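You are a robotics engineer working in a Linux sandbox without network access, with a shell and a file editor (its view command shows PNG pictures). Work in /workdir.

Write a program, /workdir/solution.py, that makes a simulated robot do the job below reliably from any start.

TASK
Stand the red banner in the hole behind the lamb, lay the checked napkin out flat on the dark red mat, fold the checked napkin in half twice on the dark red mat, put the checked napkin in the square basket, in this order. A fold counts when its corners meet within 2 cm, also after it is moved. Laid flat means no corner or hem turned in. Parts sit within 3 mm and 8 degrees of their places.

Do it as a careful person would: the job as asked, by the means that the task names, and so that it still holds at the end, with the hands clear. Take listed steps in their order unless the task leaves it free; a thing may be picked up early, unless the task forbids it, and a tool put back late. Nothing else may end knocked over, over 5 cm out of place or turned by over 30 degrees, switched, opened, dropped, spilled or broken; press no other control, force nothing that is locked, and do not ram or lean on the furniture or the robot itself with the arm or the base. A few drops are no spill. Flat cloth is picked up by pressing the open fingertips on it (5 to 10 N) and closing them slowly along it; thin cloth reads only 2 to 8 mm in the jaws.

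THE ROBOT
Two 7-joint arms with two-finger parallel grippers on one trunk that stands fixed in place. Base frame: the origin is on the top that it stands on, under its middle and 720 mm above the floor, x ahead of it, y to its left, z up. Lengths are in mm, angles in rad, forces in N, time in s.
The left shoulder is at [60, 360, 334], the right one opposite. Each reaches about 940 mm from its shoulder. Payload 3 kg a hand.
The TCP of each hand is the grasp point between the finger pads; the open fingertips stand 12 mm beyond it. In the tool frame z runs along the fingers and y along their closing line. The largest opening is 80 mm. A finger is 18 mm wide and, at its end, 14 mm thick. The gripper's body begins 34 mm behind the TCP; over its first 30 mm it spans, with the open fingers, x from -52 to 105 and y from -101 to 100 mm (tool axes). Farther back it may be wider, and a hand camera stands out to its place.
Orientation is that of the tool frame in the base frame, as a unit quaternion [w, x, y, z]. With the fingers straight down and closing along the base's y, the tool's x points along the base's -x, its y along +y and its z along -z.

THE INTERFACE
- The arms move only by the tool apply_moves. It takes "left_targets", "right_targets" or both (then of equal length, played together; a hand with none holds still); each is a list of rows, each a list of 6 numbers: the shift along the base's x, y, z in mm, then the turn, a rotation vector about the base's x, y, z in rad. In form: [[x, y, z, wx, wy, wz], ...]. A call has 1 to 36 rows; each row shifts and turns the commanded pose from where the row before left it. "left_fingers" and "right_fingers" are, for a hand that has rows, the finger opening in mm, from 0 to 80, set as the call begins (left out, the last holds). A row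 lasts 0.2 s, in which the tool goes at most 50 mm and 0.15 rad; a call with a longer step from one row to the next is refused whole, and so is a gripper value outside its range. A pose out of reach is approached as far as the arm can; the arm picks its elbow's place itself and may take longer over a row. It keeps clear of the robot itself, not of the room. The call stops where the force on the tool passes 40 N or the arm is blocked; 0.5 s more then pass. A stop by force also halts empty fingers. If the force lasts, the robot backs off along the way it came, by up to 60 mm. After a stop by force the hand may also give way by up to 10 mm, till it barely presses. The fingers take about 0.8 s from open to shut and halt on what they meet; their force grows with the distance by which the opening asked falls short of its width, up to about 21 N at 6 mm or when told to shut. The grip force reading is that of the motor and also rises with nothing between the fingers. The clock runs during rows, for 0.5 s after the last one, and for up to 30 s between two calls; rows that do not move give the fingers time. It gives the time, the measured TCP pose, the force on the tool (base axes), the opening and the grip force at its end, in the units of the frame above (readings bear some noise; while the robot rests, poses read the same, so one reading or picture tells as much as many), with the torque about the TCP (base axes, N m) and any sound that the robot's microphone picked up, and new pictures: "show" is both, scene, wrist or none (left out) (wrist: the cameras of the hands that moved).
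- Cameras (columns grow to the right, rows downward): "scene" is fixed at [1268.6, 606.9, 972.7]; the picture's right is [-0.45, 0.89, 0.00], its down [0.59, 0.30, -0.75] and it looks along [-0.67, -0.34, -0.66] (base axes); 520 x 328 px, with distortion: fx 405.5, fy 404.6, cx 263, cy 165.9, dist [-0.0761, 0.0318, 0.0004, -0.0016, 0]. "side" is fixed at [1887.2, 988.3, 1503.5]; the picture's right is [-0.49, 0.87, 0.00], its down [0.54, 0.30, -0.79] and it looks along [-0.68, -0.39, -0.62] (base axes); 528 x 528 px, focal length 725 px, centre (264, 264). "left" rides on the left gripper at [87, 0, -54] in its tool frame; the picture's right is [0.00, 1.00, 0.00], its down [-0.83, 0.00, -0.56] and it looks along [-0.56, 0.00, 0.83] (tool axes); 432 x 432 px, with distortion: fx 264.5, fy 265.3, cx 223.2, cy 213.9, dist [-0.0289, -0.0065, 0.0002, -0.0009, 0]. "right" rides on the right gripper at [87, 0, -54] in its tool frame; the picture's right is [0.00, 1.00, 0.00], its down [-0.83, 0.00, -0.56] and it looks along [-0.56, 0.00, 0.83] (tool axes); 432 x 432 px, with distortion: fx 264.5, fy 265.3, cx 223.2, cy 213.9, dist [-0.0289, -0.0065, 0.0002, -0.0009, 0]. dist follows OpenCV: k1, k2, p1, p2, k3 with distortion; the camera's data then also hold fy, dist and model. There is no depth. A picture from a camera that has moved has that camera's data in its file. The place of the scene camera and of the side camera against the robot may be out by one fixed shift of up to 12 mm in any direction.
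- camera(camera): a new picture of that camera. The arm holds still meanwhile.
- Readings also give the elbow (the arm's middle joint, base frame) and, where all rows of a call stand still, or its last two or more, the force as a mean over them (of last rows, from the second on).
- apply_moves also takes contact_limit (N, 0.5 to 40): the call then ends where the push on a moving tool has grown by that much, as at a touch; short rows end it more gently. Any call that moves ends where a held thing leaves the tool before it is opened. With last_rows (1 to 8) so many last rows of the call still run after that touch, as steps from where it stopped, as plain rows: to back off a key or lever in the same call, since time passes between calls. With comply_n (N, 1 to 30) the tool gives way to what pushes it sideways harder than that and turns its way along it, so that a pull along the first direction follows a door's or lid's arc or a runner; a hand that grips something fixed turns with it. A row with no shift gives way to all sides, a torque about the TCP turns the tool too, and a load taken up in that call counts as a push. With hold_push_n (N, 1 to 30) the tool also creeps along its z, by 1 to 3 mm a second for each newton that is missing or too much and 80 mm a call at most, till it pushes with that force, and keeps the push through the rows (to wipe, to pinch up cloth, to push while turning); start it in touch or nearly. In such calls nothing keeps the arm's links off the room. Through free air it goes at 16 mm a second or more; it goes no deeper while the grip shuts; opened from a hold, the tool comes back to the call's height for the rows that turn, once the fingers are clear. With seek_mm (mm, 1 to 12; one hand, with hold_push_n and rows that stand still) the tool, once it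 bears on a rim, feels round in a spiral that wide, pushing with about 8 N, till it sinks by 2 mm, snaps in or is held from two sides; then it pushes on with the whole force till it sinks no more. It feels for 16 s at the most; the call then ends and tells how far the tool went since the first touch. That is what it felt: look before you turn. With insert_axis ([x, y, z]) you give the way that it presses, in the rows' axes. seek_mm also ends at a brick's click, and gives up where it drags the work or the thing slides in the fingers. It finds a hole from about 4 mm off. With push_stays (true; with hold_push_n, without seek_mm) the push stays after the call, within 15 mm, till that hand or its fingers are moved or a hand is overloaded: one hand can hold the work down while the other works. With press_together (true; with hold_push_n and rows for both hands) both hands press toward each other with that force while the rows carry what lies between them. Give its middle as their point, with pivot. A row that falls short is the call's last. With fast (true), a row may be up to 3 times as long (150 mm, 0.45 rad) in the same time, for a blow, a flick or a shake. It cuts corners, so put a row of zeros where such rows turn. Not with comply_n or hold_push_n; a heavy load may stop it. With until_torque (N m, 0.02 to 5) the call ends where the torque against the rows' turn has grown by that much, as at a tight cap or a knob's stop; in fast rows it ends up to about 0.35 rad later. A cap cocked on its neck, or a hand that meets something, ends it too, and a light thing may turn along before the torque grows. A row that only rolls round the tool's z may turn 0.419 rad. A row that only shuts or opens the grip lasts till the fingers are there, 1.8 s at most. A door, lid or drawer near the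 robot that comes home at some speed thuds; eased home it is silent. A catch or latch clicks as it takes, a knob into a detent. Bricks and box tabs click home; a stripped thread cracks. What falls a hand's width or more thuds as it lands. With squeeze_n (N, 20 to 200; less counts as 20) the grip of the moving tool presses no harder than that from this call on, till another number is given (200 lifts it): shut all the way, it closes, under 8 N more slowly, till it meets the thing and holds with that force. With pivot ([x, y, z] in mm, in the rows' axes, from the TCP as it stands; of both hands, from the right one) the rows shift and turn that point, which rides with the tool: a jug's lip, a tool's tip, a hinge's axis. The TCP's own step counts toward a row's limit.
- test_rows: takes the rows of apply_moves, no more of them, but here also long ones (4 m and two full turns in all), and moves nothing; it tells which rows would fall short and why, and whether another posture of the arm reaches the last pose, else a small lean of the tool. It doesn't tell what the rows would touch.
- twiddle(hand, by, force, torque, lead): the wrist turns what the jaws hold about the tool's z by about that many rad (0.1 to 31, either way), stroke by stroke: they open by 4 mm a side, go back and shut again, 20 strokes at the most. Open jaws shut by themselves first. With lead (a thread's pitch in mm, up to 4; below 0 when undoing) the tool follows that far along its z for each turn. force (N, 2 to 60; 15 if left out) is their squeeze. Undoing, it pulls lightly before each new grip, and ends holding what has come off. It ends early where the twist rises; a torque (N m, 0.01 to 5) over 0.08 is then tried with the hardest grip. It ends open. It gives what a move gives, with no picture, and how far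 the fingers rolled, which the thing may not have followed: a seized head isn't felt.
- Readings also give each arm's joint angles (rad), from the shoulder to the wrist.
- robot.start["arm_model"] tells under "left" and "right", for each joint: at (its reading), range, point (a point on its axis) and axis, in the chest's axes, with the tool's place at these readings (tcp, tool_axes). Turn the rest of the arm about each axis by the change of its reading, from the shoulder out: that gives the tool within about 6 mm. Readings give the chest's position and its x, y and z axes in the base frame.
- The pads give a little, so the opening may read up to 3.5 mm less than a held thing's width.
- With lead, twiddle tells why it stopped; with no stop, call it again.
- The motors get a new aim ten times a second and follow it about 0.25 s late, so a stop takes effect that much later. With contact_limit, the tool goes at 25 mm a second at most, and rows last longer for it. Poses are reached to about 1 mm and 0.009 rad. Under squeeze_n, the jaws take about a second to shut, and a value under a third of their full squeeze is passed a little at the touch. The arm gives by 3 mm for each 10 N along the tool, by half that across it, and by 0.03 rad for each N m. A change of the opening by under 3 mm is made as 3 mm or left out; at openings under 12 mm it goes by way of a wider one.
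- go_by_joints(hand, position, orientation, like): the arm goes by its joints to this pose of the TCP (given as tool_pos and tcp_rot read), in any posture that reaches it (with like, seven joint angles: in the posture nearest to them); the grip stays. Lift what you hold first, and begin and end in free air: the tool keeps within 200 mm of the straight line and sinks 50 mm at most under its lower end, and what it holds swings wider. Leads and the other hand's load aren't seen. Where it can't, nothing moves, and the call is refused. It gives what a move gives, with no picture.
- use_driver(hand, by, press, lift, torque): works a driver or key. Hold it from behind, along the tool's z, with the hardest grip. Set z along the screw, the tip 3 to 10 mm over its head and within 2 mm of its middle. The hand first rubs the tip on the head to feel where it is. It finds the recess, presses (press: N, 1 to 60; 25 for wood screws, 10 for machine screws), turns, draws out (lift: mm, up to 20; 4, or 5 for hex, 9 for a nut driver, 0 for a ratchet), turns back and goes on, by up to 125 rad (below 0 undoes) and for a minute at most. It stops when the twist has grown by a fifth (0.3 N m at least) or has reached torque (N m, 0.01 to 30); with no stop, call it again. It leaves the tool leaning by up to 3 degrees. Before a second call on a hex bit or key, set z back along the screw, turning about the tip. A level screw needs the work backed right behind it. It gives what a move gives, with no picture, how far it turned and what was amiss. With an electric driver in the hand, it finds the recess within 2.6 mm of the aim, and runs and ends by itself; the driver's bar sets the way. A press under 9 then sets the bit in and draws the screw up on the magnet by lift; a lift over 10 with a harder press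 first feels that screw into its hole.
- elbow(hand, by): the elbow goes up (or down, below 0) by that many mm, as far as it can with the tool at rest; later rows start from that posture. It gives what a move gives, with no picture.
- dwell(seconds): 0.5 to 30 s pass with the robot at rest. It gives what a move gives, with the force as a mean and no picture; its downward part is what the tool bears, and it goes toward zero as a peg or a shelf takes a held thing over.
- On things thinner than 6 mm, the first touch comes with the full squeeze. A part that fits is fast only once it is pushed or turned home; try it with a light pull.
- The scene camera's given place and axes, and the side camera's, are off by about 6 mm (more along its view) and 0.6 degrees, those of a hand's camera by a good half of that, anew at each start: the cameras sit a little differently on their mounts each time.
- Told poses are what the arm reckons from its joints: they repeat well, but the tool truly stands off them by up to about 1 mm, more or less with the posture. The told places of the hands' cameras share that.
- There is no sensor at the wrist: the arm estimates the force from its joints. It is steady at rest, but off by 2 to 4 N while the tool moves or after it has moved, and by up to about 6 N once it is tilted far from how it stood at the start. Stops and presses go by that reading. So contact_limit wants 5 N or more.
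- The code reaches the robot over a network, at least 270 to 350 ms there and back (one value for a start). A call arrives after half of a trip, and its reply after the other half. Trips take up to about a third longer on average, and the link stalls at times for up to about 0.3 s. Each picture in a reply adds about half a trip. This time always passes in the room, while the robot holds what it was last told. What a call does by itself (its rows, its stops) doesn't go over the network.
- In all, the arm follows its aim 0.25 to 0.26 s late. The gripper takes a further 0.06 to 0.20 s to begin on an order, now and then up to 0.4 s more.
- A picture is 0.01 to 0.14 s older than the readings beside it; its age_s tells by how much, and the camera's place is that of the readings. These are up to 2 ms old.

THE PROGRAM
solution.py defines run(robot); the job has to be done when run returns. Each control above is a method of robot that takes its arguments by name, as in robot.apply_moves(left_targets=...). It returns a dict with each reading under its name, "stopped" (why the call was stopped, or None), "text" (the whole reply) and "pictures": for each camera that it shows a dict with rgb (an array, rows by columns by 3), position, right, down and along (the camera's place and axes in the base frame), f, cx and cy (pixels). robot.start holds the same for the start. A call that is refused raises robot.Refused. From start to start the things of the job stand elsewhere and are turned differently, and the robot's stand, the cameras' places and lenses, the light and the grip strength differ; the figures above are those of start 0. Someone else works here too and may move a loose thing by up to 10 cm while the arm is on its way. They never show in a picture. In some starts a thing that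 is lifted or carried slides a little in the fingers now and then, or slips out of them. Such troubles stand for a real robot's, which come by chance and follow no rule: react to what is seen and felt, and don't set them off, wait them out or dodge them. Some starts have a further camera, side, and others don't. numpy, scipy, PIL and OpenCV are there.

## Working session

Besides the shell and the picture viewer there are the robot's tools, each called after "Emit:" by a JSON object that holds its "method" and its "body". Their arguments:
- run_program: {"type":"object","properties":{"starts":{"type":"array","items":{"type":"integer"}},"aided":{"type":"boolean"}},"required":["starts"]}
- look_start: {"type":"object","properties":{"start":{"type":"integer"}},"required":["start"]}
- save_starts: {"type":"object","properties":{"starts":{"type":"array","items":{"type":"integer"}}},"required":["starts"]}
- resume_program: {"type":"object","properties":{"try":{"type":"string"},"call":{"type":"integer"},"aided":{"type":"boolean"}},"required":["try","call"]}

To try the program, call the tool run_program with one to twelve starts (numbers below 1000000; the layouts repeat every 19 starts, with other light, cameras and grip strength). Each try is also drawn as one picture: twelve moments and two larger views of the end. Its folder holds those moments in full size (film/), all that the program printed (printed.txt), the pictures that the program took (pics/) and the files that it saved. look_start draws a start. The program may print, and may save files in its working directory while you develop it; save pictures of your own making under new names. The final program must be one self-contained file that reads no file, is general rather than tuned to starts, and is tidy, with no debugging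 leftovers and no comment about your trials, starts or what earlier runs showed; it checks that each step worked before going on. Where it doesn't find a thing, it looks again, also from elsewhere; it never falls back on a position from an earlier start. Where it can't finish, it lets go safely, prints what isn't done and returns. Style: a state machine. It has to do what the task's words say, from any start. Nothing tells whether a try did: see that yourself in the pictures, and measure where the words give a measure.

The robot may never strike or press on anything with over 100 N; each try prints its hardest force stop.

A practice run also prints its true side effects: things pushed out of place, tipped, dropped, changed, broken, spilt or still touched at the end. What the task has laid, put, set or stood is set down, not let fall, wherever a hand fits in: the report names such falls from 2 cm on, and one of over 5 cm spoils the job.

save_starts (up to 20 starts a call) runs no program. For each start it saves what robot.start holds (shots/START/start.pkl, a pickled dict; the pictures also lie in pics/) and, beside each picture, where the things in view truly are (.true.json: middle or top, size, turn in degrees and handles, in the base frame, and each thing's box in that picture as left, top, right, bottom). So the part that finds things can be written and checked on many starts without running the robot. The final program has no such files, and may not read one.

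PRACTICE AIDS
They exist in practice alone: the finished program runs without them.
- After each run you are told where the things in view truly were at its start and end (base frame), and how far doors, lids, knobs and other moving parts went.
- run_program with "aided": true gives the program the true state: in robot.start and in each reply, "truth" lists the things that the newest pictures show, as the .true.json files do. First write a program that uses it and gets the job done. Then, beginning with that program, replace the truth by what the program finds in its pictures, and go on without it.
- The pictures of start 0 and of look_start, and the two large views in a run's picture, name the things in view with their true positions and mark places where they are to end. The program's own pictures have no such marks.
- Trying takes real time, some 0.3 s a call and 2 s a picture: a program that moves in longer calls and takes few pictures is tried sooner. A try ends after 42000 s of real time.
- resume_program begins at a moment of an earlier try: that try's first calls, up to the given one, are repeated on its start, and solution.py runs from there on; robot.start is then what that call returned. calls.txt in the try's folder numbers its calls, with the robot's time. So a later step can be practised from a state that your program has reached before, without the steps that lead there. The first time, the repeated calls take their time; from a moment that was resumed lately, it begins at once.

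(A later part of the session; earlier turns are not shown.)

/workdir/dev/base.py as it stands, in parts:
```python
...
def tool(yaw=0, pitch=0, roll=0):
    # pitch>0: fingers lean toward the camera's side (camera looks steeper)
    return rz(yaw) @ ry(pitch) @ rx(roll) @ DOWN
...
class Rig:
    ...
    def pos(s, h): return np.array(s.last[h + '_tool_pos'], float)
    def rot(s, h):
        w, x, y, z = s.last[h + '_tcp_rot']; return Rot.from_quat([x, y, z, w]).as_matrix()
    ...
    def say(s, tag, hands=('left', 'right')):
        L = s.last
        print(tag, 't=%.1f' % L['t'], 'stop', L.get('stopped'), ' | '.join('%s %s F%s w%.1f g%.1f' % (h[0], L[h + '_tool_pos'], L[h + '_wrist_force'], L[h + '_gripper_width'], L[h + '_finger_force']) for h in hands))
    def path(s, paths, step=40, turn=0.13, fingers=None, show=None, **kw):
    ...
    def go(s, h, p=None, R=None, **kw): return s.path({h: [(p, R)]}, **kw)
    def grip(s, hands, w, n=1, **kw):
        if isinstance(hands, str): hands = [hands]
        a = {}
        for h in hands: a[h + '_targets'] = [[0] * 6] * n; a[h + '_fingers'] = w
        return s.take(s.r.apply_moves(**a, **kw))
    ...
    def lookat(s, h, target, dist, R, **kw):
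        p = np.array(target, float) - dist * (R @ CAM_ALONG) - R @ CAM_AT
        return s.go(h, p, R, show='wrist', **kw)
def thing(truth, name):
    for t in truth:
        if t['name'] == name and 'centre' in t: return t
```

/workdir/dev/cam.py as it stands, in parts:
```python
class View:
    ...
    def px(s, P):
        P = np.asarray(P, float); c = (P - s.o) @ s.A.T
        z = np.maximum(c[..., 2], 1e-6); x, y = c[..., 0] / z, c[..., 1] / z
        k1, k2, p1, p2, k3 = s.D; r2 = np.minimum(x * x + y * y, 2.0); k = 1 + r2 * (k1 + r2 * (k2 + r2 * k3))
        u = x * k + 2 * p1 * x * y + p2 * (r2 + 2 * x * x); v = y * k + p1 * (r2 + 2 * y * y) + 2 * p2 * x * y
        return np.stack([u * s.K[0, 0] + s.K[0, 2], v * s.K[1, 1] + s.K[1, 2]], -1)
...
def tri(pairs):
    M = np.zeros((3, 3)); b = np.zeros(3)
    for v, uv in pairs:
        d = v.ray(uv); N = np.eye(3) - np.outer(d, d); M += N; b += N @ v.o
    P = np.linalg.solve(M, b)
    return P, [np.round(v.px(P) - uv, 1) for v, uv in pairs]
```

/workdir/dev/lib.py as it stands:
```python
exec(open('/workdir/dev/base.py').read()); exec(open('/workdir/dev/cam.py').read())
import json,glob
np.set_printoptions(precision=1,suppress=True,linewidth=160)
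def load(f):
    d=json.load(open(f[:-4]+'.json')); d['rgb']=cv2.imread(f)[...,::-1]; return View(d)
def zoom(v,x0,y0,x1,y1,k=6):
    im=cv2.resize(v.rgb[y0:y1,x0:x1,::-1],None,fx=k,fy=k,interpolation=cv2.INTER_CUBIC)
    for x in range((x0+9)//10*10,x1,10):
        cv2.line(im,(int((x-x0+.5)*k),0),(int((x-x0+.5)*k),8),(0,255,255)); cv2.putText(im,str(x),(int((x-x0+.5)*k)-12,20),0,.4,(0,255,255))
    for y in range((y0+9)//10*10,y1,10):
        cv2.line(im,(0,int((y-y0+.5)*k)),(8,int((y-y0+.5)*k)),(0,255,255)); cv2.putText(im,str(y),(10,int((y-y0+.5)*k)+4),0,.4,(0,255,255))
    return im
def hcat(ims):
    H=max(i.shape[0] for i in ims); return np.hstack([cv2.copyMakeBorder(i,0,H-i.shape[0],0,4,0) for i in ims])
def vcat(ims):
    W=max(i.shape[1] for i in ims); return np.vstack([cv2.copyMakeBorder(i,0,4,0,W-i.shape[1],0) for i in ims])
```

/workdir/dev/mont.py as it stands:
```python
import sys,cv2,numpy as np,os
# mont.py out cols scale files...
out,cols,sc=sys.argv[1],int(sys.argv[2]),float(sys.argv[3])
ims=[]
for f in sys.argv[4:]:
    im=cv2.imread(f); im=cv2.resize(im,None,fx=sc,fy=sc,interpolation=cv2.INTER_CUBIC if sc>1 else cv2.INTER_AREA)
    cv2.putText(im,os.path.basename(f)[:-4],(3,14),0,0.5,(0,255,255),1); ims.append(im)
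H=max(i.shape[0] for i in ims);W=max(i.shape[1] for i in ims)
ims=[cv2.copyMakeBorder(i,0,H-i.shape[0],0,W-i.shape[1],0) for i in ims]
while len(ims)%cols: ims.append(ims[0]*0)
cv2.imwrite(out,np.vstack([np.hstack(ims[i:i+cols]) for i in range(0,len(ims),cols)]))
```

View /workdir/tmp/a.png

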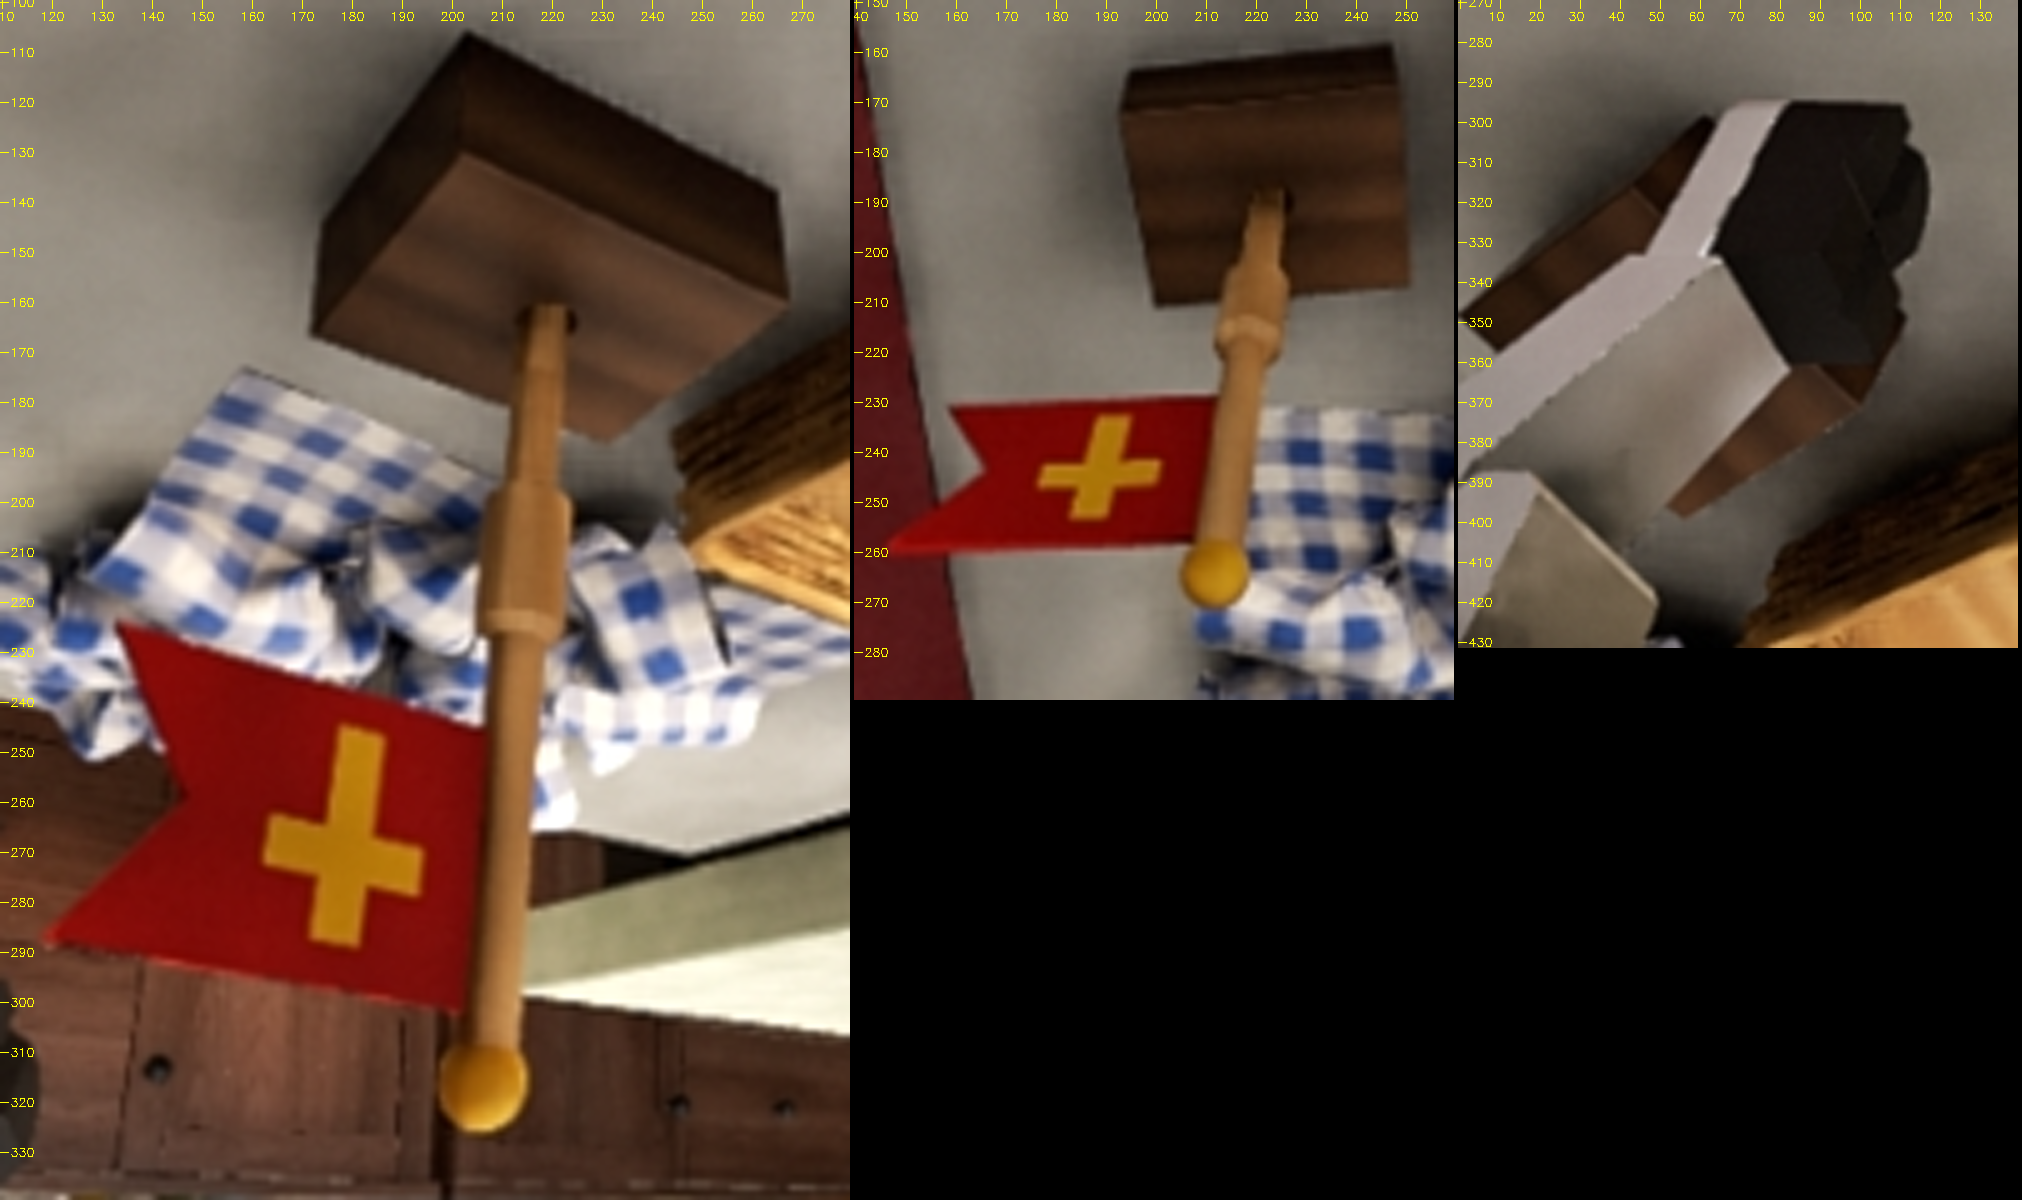

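```bash
cd /workdir/dev; python3 -c "
from lib import *
R='../runs/002_start0/pics/'
a=load(R+'013_right.png');b=load(R+'003_left.png');c=load(R+'008_right.png');d=load(R+'006_right.png');e=load(R+'010_right.png');f=load(R+'002_left.png')
for n,p,q in [('ball',(206,317),(211.5,264.5)),('sleeve top',(213.5,225),(218.5,217.5)),('sleeve bot',(215.3,200),(220,206)),('hole',(218.8,164),(222.5,190)),('flag low pole',(206,245),(212,228.5)),('flag hi pole',(202,302),(208,258)),('tip low',(133,224),(158,231)),('tip hi',(118,287),(146,260))]:
    P,r=tri([(a,p),(b,q)]);print(n,P,r,'mm/px',((P-a.o)@a.A[2]/264.5).round(3))
for v,p in [(c,(219,218)),(d,(218,216.5)),(e,(217,219)),(f,(190,160))]:
    g=v.rgb[int(p[1])-12:int(p[1])+13,int(p[0])-12:int(p[0])+13,1].astype(float); m=g<(g.min()+np.median(g))/2
    n,l,st,ce=cv2.connectedComponentsWithStats(m.astype(np.uint8)); k=l[12,12]; v.h=ce[k]+np.array(p,int)-12; v.area=st[k,4]; print(v.h,st[k])
P,r=tri([(v,v.h) for v in (c,d,e,f)]);print(P,r)
print([np.sqrt(v.area*4/np.pi)*np.linalg.norm(P-v.o)/264.5 for v in (c,d,e,f)])
n=load(R+'001_left.png')
for p in [(504,440,1),(507,224,1),(690,192,1),(683,427,1)]: print(n.px(p))
cv2.imwrite('../tmp/a.png',hcat([zoom(n,110,110,330,310,5),zoom(e,190,170,350,300,5)]))
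"
```

```text
ball [434.7 230.8 139.2] [array([ 2.1, -1.5]), array([-1.2,  1.5])] mm/px 0.589
sleeve top [433.  234.9  79.2] [array([ 2.9, -1.7]), array([-1.3,  2.1])] mm/px 0.692
sleeve bot [432.8 236.1  59.1] [array([ 2.9, -1.7]), array([-1.2,  2.1])] mm/px 0.727
hole [432.3 238.6  26.2] [array([ 2.6, -1.6]), array([-1. ,  1.9])] mm/px 0.785
flag low pole [434.  229.4  94.8] [array([ 2.6, -1.6]), array([-1.3,  1.8])] mm/px 0.657
flag hi pole [435.4 227.9 131. ] [array([ 1.8, -1.2]), array([-1. ,  1.2])] mm/px 0.598
tip low [437.3 179.8  93.2] [array([ 1.6, -0.9]), array([-0.7,  0.8])] mm/px 0.56
tip hi [439.6 177.4 128.2] [array([ 0.4, -0.2]), array([-0.2,  0.2])] mm/px 0.503
[218.5 217.3] [  5   5  14  13 145]
[217.8 216.4] [ 8  8  9 10 70]
[216.6 218.6] [ 8 10  8  4 25]
[189.9 159.9] [10 10  5  5 22]
[268.8 208.4  25.5] [array([ 2.4, -0.4]), array([ 1.4, -2.7]), array([2.3, 1.2]), array([0.3, 2.7])]
[np.float64(8.467533440917983), np.float64(8.355489413059603), np.float64(5.073620137850498), np.float64(8.689010048705214)]
[316.  139.5]
[148.8 141.8]
[124.5 283.8]
[305.9 278.3]
```

View /workdir/tmp/a.png

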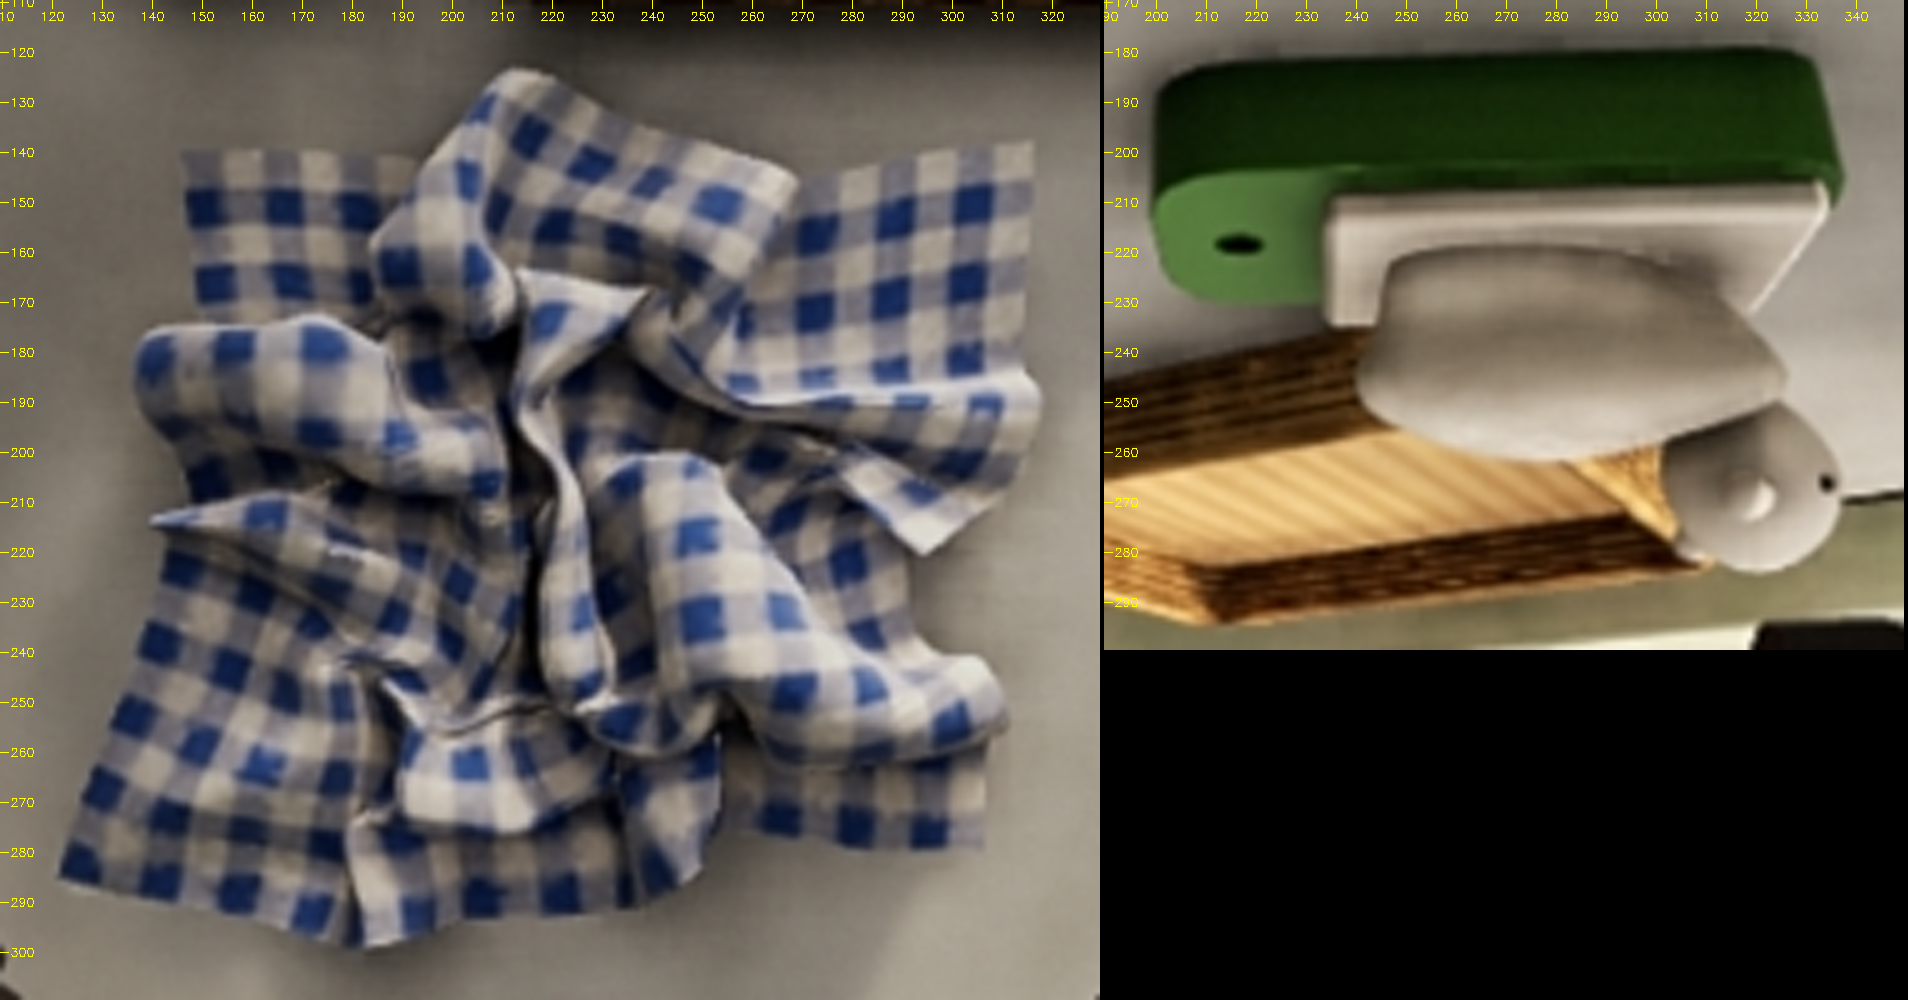

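```bash
cd /workdir; cat > dev/x.py <<'E'
def nap(g, tag=''):
    t = thing(g.truth, 'checked napkin')
    if t: print('   NAP', tag, [[int(c) for c in p] for p in t['own_corners']], 'top', t['top_z'], 'open', t['lies_open'], {k:v for k,v in t.items() if k not in ('name','centre','corners','own_corners','top_z','lies_open','box')})
    return t and np.array(t['own_corners'])
def pinch(g, tg, z0, w=30, push=7, show=None, **kw):
    hs = list(tg)
    g.path({h: [([*tg[h][0][:2], z0 + 70], tg[h][1])] for h in hs}, fingers=w)
    g.path({h: [([*tg[h][0][:2], z0 + 16], tg[h][1])] for h in hs}, step=20); g.say('above', hs)
    g.grip(hs, w, n=6, hold_push_n=push, show=show); g.say('pressed', hs)
    g.grip(hs, 0, n=6, hold_push_n=push, show=show, **kw); g.say('closed', hs)
def inset(C, i, a):
    u = C[(i + 1) % 4] - C[i]; v = C[i - 1] - C[i]
    return C[i] + a * (u / np.linalg.norm(u) + v / np.linalg.norm(v))
E
cat > dev/e2.py <<'E'
def run(robot):
    g = Rig(robot); g.truth = robot.start['truth']; t0=time.time()
    C = nap(g)
    g.go('right', [500, -300, 250], tool(70, -10))
    p = inset(C, 2, 20)
    g.go('left', [*p[:2], 250], tool(0))
    pinch(g, {'left': (p, tool(0))}, 0, show='wrist'); print(time.time()-t0)
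    g.go('left', [*p[:2], 45], step=10, show='both'); g.say('lift'); nap(g)
    g.go('left', [620, 80, 45], step=20, show='both'); g.say('drag'); nap(g)
    g.go('left', [520, -60, 45], step=20, show='both'); g.say('drag'); nap(g)
    g.go('left', [420, -250, 45], step=20, show='both'); g.say('drag'); nap(g)
    g.go('left', [420, -250, 20], step=20)
    g.grip('left', 40, 3, show='wrist')
    g.go('left', [420, -250, 100], step=20, show='both'); nap(g)
    g.lookat('left', [480,-80,0], 420, tool(0,34)); nap(g)
    print(time.time()-t0)
E
cat dev/base.py dev/cam.py dev/x.py dev/e2.py > solution.py
```

```text
(no output)
```

Emit:
{"method": "run_program", "body": {"starts": [1], "aided": true}}

```text
start 1: the program ran to its end; ended at 39 s after 14 calls; force stops 0; side effects: none; picture: runs/003_start1/film.png
truly, at the start (base frame, mm): plaster lamb middle [292.0, 217.0, 40.0], turned 162.0 degrees; easter banner middle [437.0, 200.0, 73.0], turned -83.0 degrees; checked napkin middle [599.0, 322.0, 11.0], its own corners [[504.0, 440.0, 1.0], [507.0, 224.0, 1.0], [690.0, 192.0, 1.0], [683.0, 427.0, 1.0]], 48% lying open; dark red mat top [414.0, -150.0, 4.0], turned -90.0 degrees; square basket top [361.0, 413.0, 5.0], turned -90.0 degrees; square basket middle [361.0, 413.0, 15.0], turned -90.0 degrees; dark red mat middle [414.0, -150.0, 2.0], turned -90.0 degrees; white egg middle [546.0, 742.0, 71.0], turned 0.0 degrees; dye bowl middle [290.0, 750.0, 80.0], turned 0.0 degrees; banner block middle [433.0, 227.0, 12.0], turned -83.0 degrees; white egg middle [494.0, 794.0, 71.0], turned 0.0 degrees
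truly, at the end (base frame, mm): plaster lamb middle [292.0, 217.0, 40.0], turned 162.0 degrees; easter banner middle [437.0, 200.0, 73.0], turned -83.0 degrees; checked napkin middle [599.0, 320.0, 11.0], its own corners [[504.0, 440.0, 1.0], [507.0, 223.0, 1.0], [690.0, 193.0, 1.0], [683.0, 427.0, 1.0]], 49% lying open; dark red mat top [414.0, -150.0, 4.0], turned -90.0 degrees; square basket top [361.0, 413.0, 5.0], turned -90.0 degrees; dark red mat middle [414.0, -150.0, 2.0], turned -90.0 degrees; small t-shirt middle [369.0, -584.0, 52.0], its own corners (two of the hem, then the upper outer ends) [[479.0, -559.0, 55.0], [476.0, -634.0, 49.0], [397.0, -651.0, 51.0], [400.0, -521.0, 52.0]], the middle of its top edge [480.0, -582.0, 51.0], 29% lying open; folded t-shirt middle [376.0, -582.0, 31.0], turned -89.0 degrees; folded t-shirt middle [387.0, -589.0, 10.0], turned -91.0 degrees; banner block middle [433.0, 227.0, 12.0], turned -83.0 degrees
   NAP  [[504, 440, 1], [507, 224, 1], [690, 192, 1], [683, 427, 1]] top 45.0 open 0.48 {}
above t=10.7 stop None l [669.8, 216.0, 15.9] F[-0.8, -1.0, 0.8] w29.9 g0.1
pressed t=12.7 stop None l [670.4, 216.1, 13.6] F[-1.6, 0.1, 7.2] w29.7 g0.0
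closed t=19.8 stop None l [670.6, 215.4, 13.5] F[0.2, -0.8, 6.8] w0.9 g2.3
28.182498693466187
lift t=21.6 stop None l [668.8, 215.8, 41.1] F[-0.2, 0.4, -1.2] w0.2 g0.2 | r [500.0, -299.2, 250.1] F[1.4, 1.4, 0.0] w80.1 g0.2
   NAP  [[504, 440, 1], [507, 223, 1], [690, 193, 1], [683, 427, 1]] top 45.0 open 0.49 {}
drag t=24.5 stop None l [620.2, 80.3, 45.3] F[0.0, 0.4, 0.2] w0.2 g0.0 | r [500.0, -299.2, 250.1] F[1.3, 1.3, -0.1] w80.1 g0.2
   NAP  [[504, 440, 1], [507, 223, 1], [690, 193, 1], [683, 427, 1]] top 45.0 open 0.49 {}
drag t=27.5 stop None l [519.8, -60.4, 44.8] F[-0.3, -0.5, 0.7] w0.2 g0.1 | r [500.0, -299.3, 250.1] F[1.3, 1.5, 0.0] w80.1 g0.1
   NAP  [[504, 440, 1], [507, 223, 1], [690, 193, 1], [683, 427, 1]] top 45.0 open 0.49 {}
drag t=30.7 stop None l [437.3, -217.2, 45.4] F[0.7, 0.5, -0.4] w0.2 g0.1 | r [500.0, -299.3, 250.1] F[1.2, 1.4, 0.0] w80.1 g0.1
   NAP  [[504, 440, 1], [507, 223, 1], [690, 193, 1], [683, 427, 1]] top 45.0 open 0.49 {}
   NAP  [[504, 440, 1], [507, 223, 1], [690, 193, 1], [683, 427, 1]] top 45.0 open 0.49 {}
   NAP  [[504, 440, 1], [507, 223, 1], [690, 193, 1], [683, 427, 1]] top 45.0 open 0.49 {}
48.167593479156494
```

```bash
cd /workdir; python3 dev/mont.py tmp/a.png 3 1.4 $(ls runs/003_start1/pics/*left.png | sed -n 2,4p)
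```

```text
(no output)
```

View /workdir/tmp/a.png

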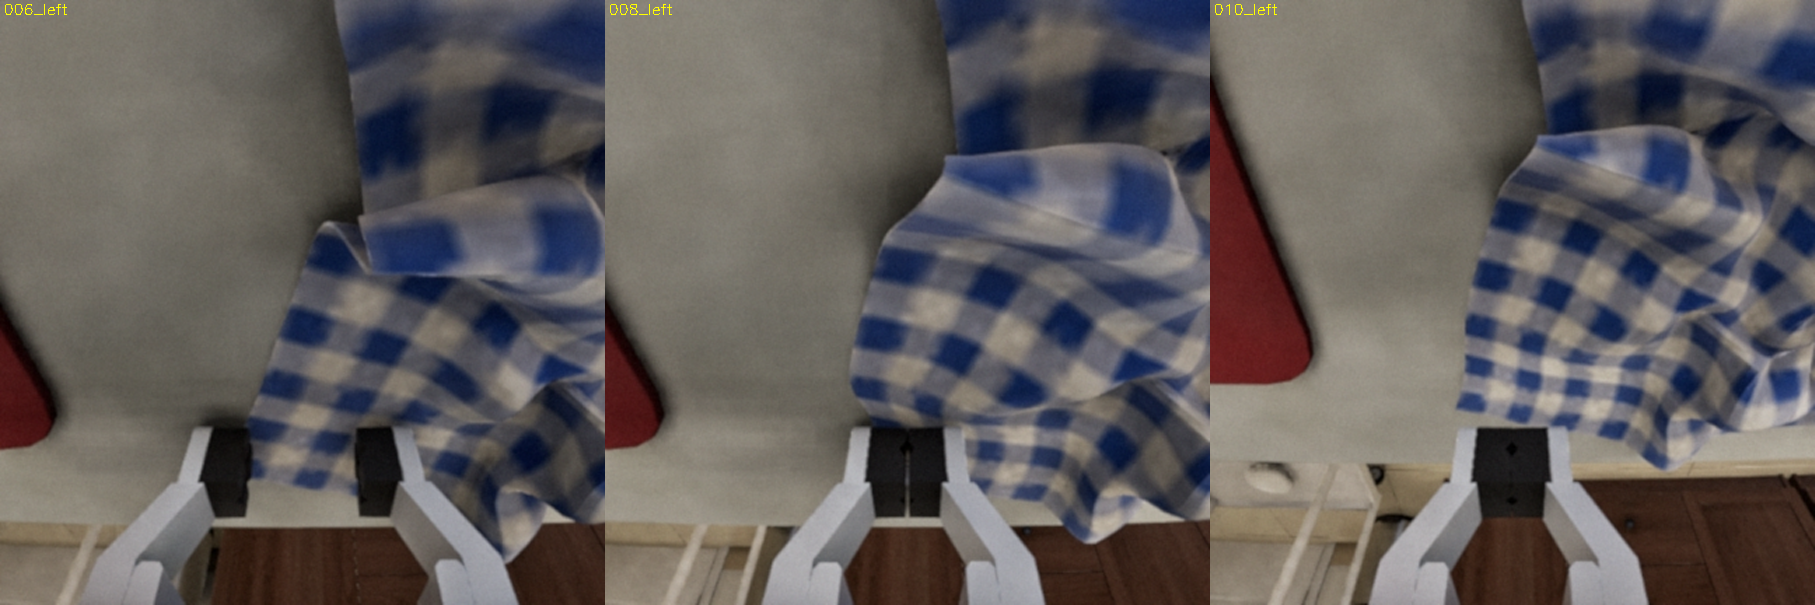

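```bash
cd /workdir; cat > dev/e2.py <<'E'
def run(robot):
    g = Rig(robot); g.truth = robot.start['truth']; t0=time.time()
    C = nap(g)
    p = np.array([675,228,0.])
    g.path({'right': [([500, -400, 250], tool(70, -10))], 'left': [([*p[:2], 250], tool(-10))]})
    pinch(g, {'left': (p, tool(-10))}, 0, show='wrist'); print(time.time()-t0)
    g.go('left', [*p[:2], 45], step=10, show='both'); g.say('lift'); nap(g)
    g.go('left', [620, 80, 45], step=20, show='both'); g.say('drag'); nap(g)
    g.go('left', [520, -60, 45], step=20, show='both'); g.say('drag'); nap(g)
    g.go('left', [400, -200, 45], step=20, show='both'); g.say('drag'); nap(g); print(g.last['text'])
    g.go('left', [400, -200, 20], step=20)
    g.grip('left', 40, 3, show='wrist')
    g.go('left', [400, -200, 100], step=20, show='both'); nap(g)
    g.lookat('left', [480,-80,0], 420, tool(0,34)); nap(g)
    print(time.time()-t0)
    for yaw in (0,-45,-90):
      for pit in (0,-15):
        rows=[np.r_[np.array([420,-100,45])-g.pos('left'), Rot.from_matrix(tool(yaw,pit)@g.rot('left').T).as_rotvec()].tolist()]+[[0,-20,0,0,0,0]]*16
        print(yaw,pit,robot.test_rows(left_targets=rows))
E
cat dev/base.py dev/cam.py dev/x.py dev/e2.py > solution.py
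```

```text
(no output)
```

Emit:
{"method": "run_program", "body": {"starts": [1], "aided": true}}

```text
start 1: the program ran to its end; ended at 33 s after 19 calls; force stops 0; side effects: none; picture: runs/004_start1/film.png
truly, at the start (base frame, mm): plaster lamb middle [292.0, 217.0, 40.0], turned 162.0 degrees; easter banner middle [437.0, 200.0, 73.0], turned -83.0 degrees; checked napkin middle [599.0, 322.0, 11.0], its own corners [[504.0, 440.0, 1.0], [507.0, 224.0, 1.0], [690.0, 192.0, 1.0], [683.0, 427.0, 1.0]], 48% lying open; dark red mat top [414.0, -150.0, 4.0], turned -90.0 degrees; square basket top [361.0, 413.0, 5.0], turned -90.0 degrees; square basket middle [361.0, 413.0, 15.0], turned -90.0 degrees; dark red mat middle [414.0, -150.0, 2.0], turned -90.0 degrees; white egg middle [546.0, 742.0, 71.0], turned 0.0 degrees; dye bowl middle [290.0, 750.0, 80.0], turned 0.0 degrees; banner block middle [433.0, 227.0, 12.0], turned -83.0 degrees; white egg middle [494.0, 794.0, 71.0], turned 0.0 degrees
truly, at the end (base frame, mm): plaster lamb middle [292.0, 217.0, 40.0], turned 162.0 degrees; easter banner middle [437.0, 200.0, 73.0], turned -83.0 degrees; checked napkin middle [449.0, -67.0, 11.0], its own corners [[469.0, 125.0, 5.0], [394.0, 10.0, 5.0], [418.0, -169.0, 7.0], [612.0, -111.0, 5.0]], 58% lying open; dark red mat top [414.0, -150.0, 4.0], turned -90.0 degrees; square basket top [361.0, 413.0, 5.0], turned -90.0 degrees; small t-shirt middle [369.0, -584.0, 52.0], its own corners (two of the hem, then the upper outer ends) [[479.0, -559.0, 55.0], [476.0, -634.0, 49.0], [397.0, -651.0, 51.0], [400.0, -521.0, 52.0]], the middle of its top edge [480.0, -582.0, 51.0], 29% lying open; folded t-shirt middle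 [376.0, -582.0, 31.0], turned -89.0 degrees; folded t-shirt middle [387.0, -589.0, 10.0], turned -91.0 degrees; dark red mat middle [414.0, -150.0, 2.0], turned -90.0 degrees; banner block middle [433.0, 227.0, 12.0], turned -83.0 degrees
{'name': 'folded t-shirt', 'centre': [387.0, -589.0, 10.0], 'size': [189.0, 229.0, 21.0], 'yaw': -91.0, 'tilt': 0, 'foot_top_z': [-2.0, 22.0]}, {'name': 'dark red mat', 'centre': [414.0, -150.0, 2.0], 'size': [600.0, 520.0, 4.0], 'yaw': -90.0, 'tilt': 0, 'foot_top_z': [0.0, 4.0]}, {'name': 'banner block', 'centre': [433.0, 227.0, 12.0], 'size': [60.0, 50.0, 24.0], 'yaw': -83.0, 'tilt': 0, 'foot_top_z': [0.0, 24.0]}], 'pictures': {}}
-90 -15 {'stopped': None, 'text': 'left hand would fall short: row 15, 16, 17 (row 15: the arm would meet the other arm; short by 4.0 mm and 0.0 rad; no clear posture reaches the last pose from here)', 'left hand would fall short': 'row 15, 16, 17 (row 15: the arm would meet the other arm; short by 4.0 mm and 0.0 rad; no clear posture reaches the last pose from here)', 'truth': [{'name': 'plaster lamb', 'centre': [292.0, 217.0, 40.0], 'size': [120.0, 56.0, 80.0], 'yaw': 162.0, 'tilt': 0, 'foot_top_z': [0.0, 80.0]}, {'name': 'easter banner', 'centre': [437.0, 200.0, 73.0], 'size': [60.0, 13.0, 137.0], 'yaw': -83.0, 'tilt': 4, 'foot_top_z': [3.0, 143.0]}, {'name': 'checked napkin', 'centre': [449.0, -67.0, 11.0], 'corners': [[469.0, 125.0, 5.0], [367.0, -3.0, 5.0], [387.0, -205.0, 14.0], [612.0, -111.0, 5.0]], 'top_z': 38.0, 'own_corners': [[469.0, 125.0, 5.0], [394.0, 10.0, 5.0], [418.0, -169.0, 7.0], [612.0, -111.0, 5.0]], 'lies_open': 0.58}, {'name': 'dark red mat', 'top': [414.0, -150.0, 4.0], 'size': [600.0, 520.0], 'yaw': -90.0}, {'name': 'square basket', 'top': [361.0, 413.0, 5.0], 'size': [206.0, 206.0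], 'yaw': -90.0}, {'name': 'small t-shirt', 'centre': [369.0, -584.0, 52.0], 'corners': [[471.0, -493.0, 60.0], [276.0, -494.0, 60.0], [269.0, -671.0, 47.0], [469.0, -682.0, 36.0]], 'top_z': 75.0, 'own_corners': [[479.0, -559.0, 55.0], [476.0, -634.0, 49.0], [397.0, -651.0, 51.0], [400.0, -521.0, 52.0]], 'lies_open': 0.29, 'neck': [480.0, -582.0, 51.0]}, {'name': 'folded t-shirt', 'centre': [376.0, -582.0, 31.0], 'size': [189.0, 229.0, 21.0], 'yaw': -89.0, 'tilt': 0, 'foot_top_z': [21.0, 42.0]}, {'name': 'folded t-shirt', 'centre': [387.0, -589.0, 10.0], 'size': [189.0, 229.0, 21.0], 'yaw': -91.0, 'tilt': 0, 'foot_top_z': [-2.0, 22.0]}, {'name': 'dark red mat', 'centre': [414.0, -150.0, 2.0], 'size': [600.0, 520.0, 4.0], 'yaw': -90.0, 'tilt': 0, 'foot_top_z': [0.0, 4.0]}, {'name': 'banner block', 'centre': [433.0, 227.0, 12.0], 'size': [60.0, 50.0, 24.0], 'yaw': -83.0, 'tilt': 0, 'foot_top_z': [0.0, 24.0]}], 'pictures': {}}
```

```bash
cd /workdir; cut -c1-230 runs/004_start1/printed.txt | grep -v '^right\|^chest\|^left_[tw]'; python3 dev/mont.py tmp/a.png 4 1.1 $(ls runs/004_start1/pics/*left.png | sed -n '3,$p')  $(ls runs/004_start1/pics/*scene.png | sed -n '3,$p')
```

```text
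   NAP  [[504, 440, 1], [507, 224, 1], [690, 192, 1], [683, 427, 1]] top 45.0 open 0.48 {}
above t=6.2 stop None l [674.7, 228.5, 15.4] F[-0.7, 1.2, 0.8] w29.9 g0.0
pressed t=8.3 stop None l [675.5, 228.6, 13.6] F[-1.6, 2.4, 6.3] w29.7 g0.0
closed t=11.4 stop None l [675.6, 227.7, 13.5] F[0.2, 0.3, 5.4] w1.5 g26.9
21.268908739089966
lift t=13.2 stop None l [674.0, 229.0, 41.3] F[-0.5, -0.7, -2.1] w1.3 g26.9 | r [499.8, -399.9, 250.4] F[1.4, 2.1, 0.3] w80.1 g0.0
   NAP  [[504, 440, 1], [507, 222, 1], [680, 189, 1], [683, 428, 1]] top 45.0 open 0.49 {}
drag t=16.1 stop None l [618.7, 79.8, 45.7] F[0.3, -1.1, 0.9] w1.3 g27.4 | r [499.9, -399.8, 250.4] F[1.4, 2.1, 0.3] w80.1 g0.1
   NAP  [[522, 405, 1], [473, 185, 1], [638, 116, 5], [759, 264, -28]] top 45.0 open 0.67 {}
drag t=19.1 stop None l [520.3, -59.0, 45.2] F[0.7, 1.4, 0.0] w1.3 g27.3 | r [500.0, -399.7, 250.4] F[1.4, 2.1, 0.4] w80.1 g0.0
   NAP  [[536, 276, 1], [445, 139, 5], [539, -26, 5], [718, 65, 1]] top 44.0 open 0.64 {}
drag t=22.3 stop None l [399.9, -200.5, 44.0] F[0.3, 0.3, -0.6] w1.3 g26.9 | r [500.0, -399.7, 250.4] F[1.4, 2.0, 0.3] w80.1 g0.0
   NAP  [[470, 126, 5], [398, 14, 5], [422, -170, 5], [612, -111, 5]] top 43.0 open 0.58 {}
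t: 22.3
left_gripper_width: 1.3
left_finger_force: 26.9
left_joint angles: [0.827, 0.754, 0.211, 1.766, -0.248, 0.646, 0.998]
left_elbow: [234.1, 146.1, 508.9]
left joints allow a turn about the tool's z of: [5.061, -1.745]
   NAP  [[469, 125, 5], [394, 10, 5], [418, -169, 7], [612, -111, 5]] top 38.0 open 0.58 {}
   NAP  [[469, 125, 5], [394, 10, 5], [418, -169, 7], [612, -111, 5]] top 38.0 open 0.58 {}
79.49492597579956
0 0 {'stopped': None, 'text': 'left hand would fall short: row 12, 13, 14, 15, 16, 17 (row 12: the arm would meet the other arm; short by 9.0 mm and 0.0 rad; no clear posture reaches the last pose from here)', 'left hand would fal
0 -15 {'stopped': None, 'text': 'left hand would fall short: row 15, 16, 17 (row 15: the arm would meet the other arm; short by 7.0 mm and 0.0 rad; no clear posture reaches the last pose from here)', 'left hand would fall short': 
-45 0 {'stopped': None, 'text': 'left hand would fall short: row 12, 13, 14, 15, 16, 17 (row 12: the arm would meet the other arm; short by 9.0 mm and 0.0 rad; no clear posture reaches the last pose from here)', 'left hand would f
-45 -15 {'stopped': None, 'text': 'left hand would fall short: row 15, 16, 17 (row 15: the arm would meet the other arm; short by 4.0 mm and 0.0 rad; no clear posture reaches the last pose from here)', 'left hand would fall short'
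-90 0 {'stopped': None, 'text': 'left hand would fall short: row 12, 13, 14, 15, 16, 17 (row 12: the arm would meet the other arm; short by 8.0 mm and 0.0 rad; no clear posture reaches the last pose from here)', 'left hand would f
-90 -15 {'stopped': None, 'text': 'left hand would fall short: row 15, 16, 17 (row 15: the arm would meet the other arm; short by 4.0 mm and 0.0 rad; no clear posture reaches the last pose from here)', 'left hand would fall short'
```

View /workdir/tmp/a.png

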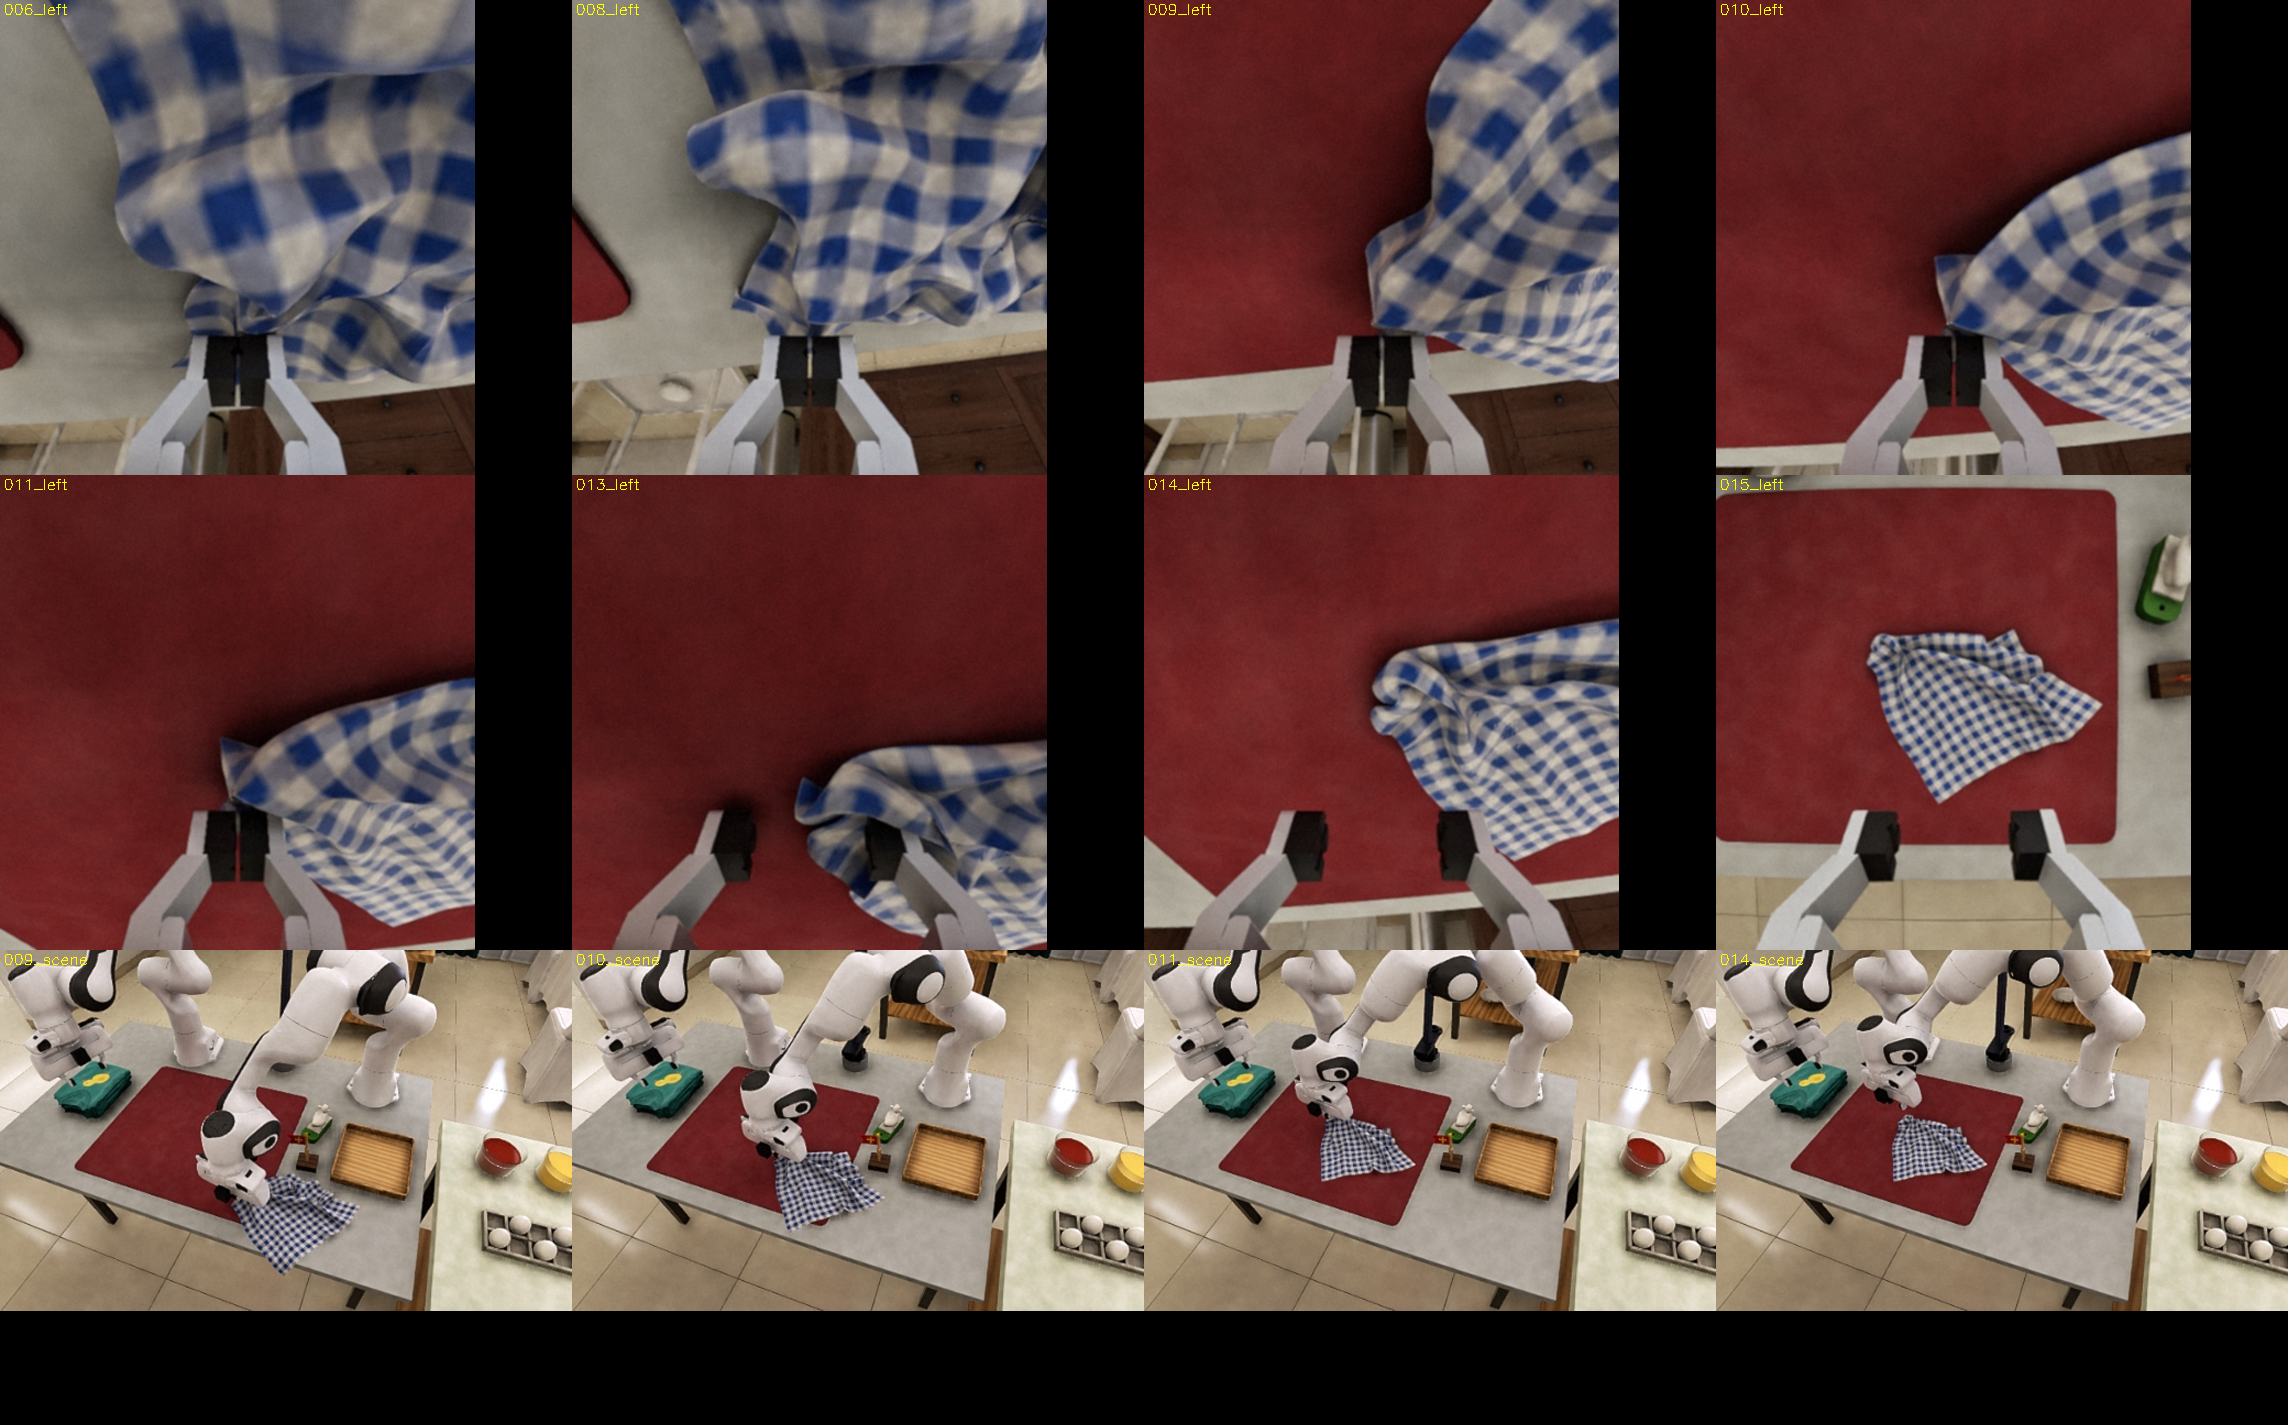

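```bash
cd /workdir; cat > dev/e3.py <<'E'
def run(robot):
    g = Rig(robot); g.truth = robot.start['truth']; t0=time.time()
    C = nap(g); mat=np.array(thing(g.truth,'dark red mat')['centre'])
    k=int(mat[0])%3
    p = C.mean(0)+[[0,0,0],[0,-50,0],[-30,-40,0]][k]; print('variant',k)
    g.go('right', [400, -500, 300], tool(0, 0))
    g.path({'left': [([450,600,330],tool(0)),([*p[:2], 200], tool(0))]})
    pinch(g, {'left': (p, tool(0))}, 0, w=40); print(time.time()-t0)
    g.go('left', [*p[:2], 50], step=10); g.say('lift'); nap(g)
    g.path({'left':[([p[0]-20,mat[1]+170,50],None),([p[0]-100,mat[1]+40,50],None),([mat[0]-90,mat[1]-20,50],None),([mat[0]-90,mat[1]-20,25],None)]}, step=25); g.say('drag'); nap(g)
    g.grip('left', 40, 3)
    g.go('left', g.pos('left')+[0,0,100])
    g.lookat('left', [mat[0]+30,mat[1]+40,0], 420, tool(0,34)); nap(g)
    print(time.time()-t0)
E
cat dev/base.py dev/cam.py dev/x.py dev/e3.py > solution.py
```

```text
(no output)
```

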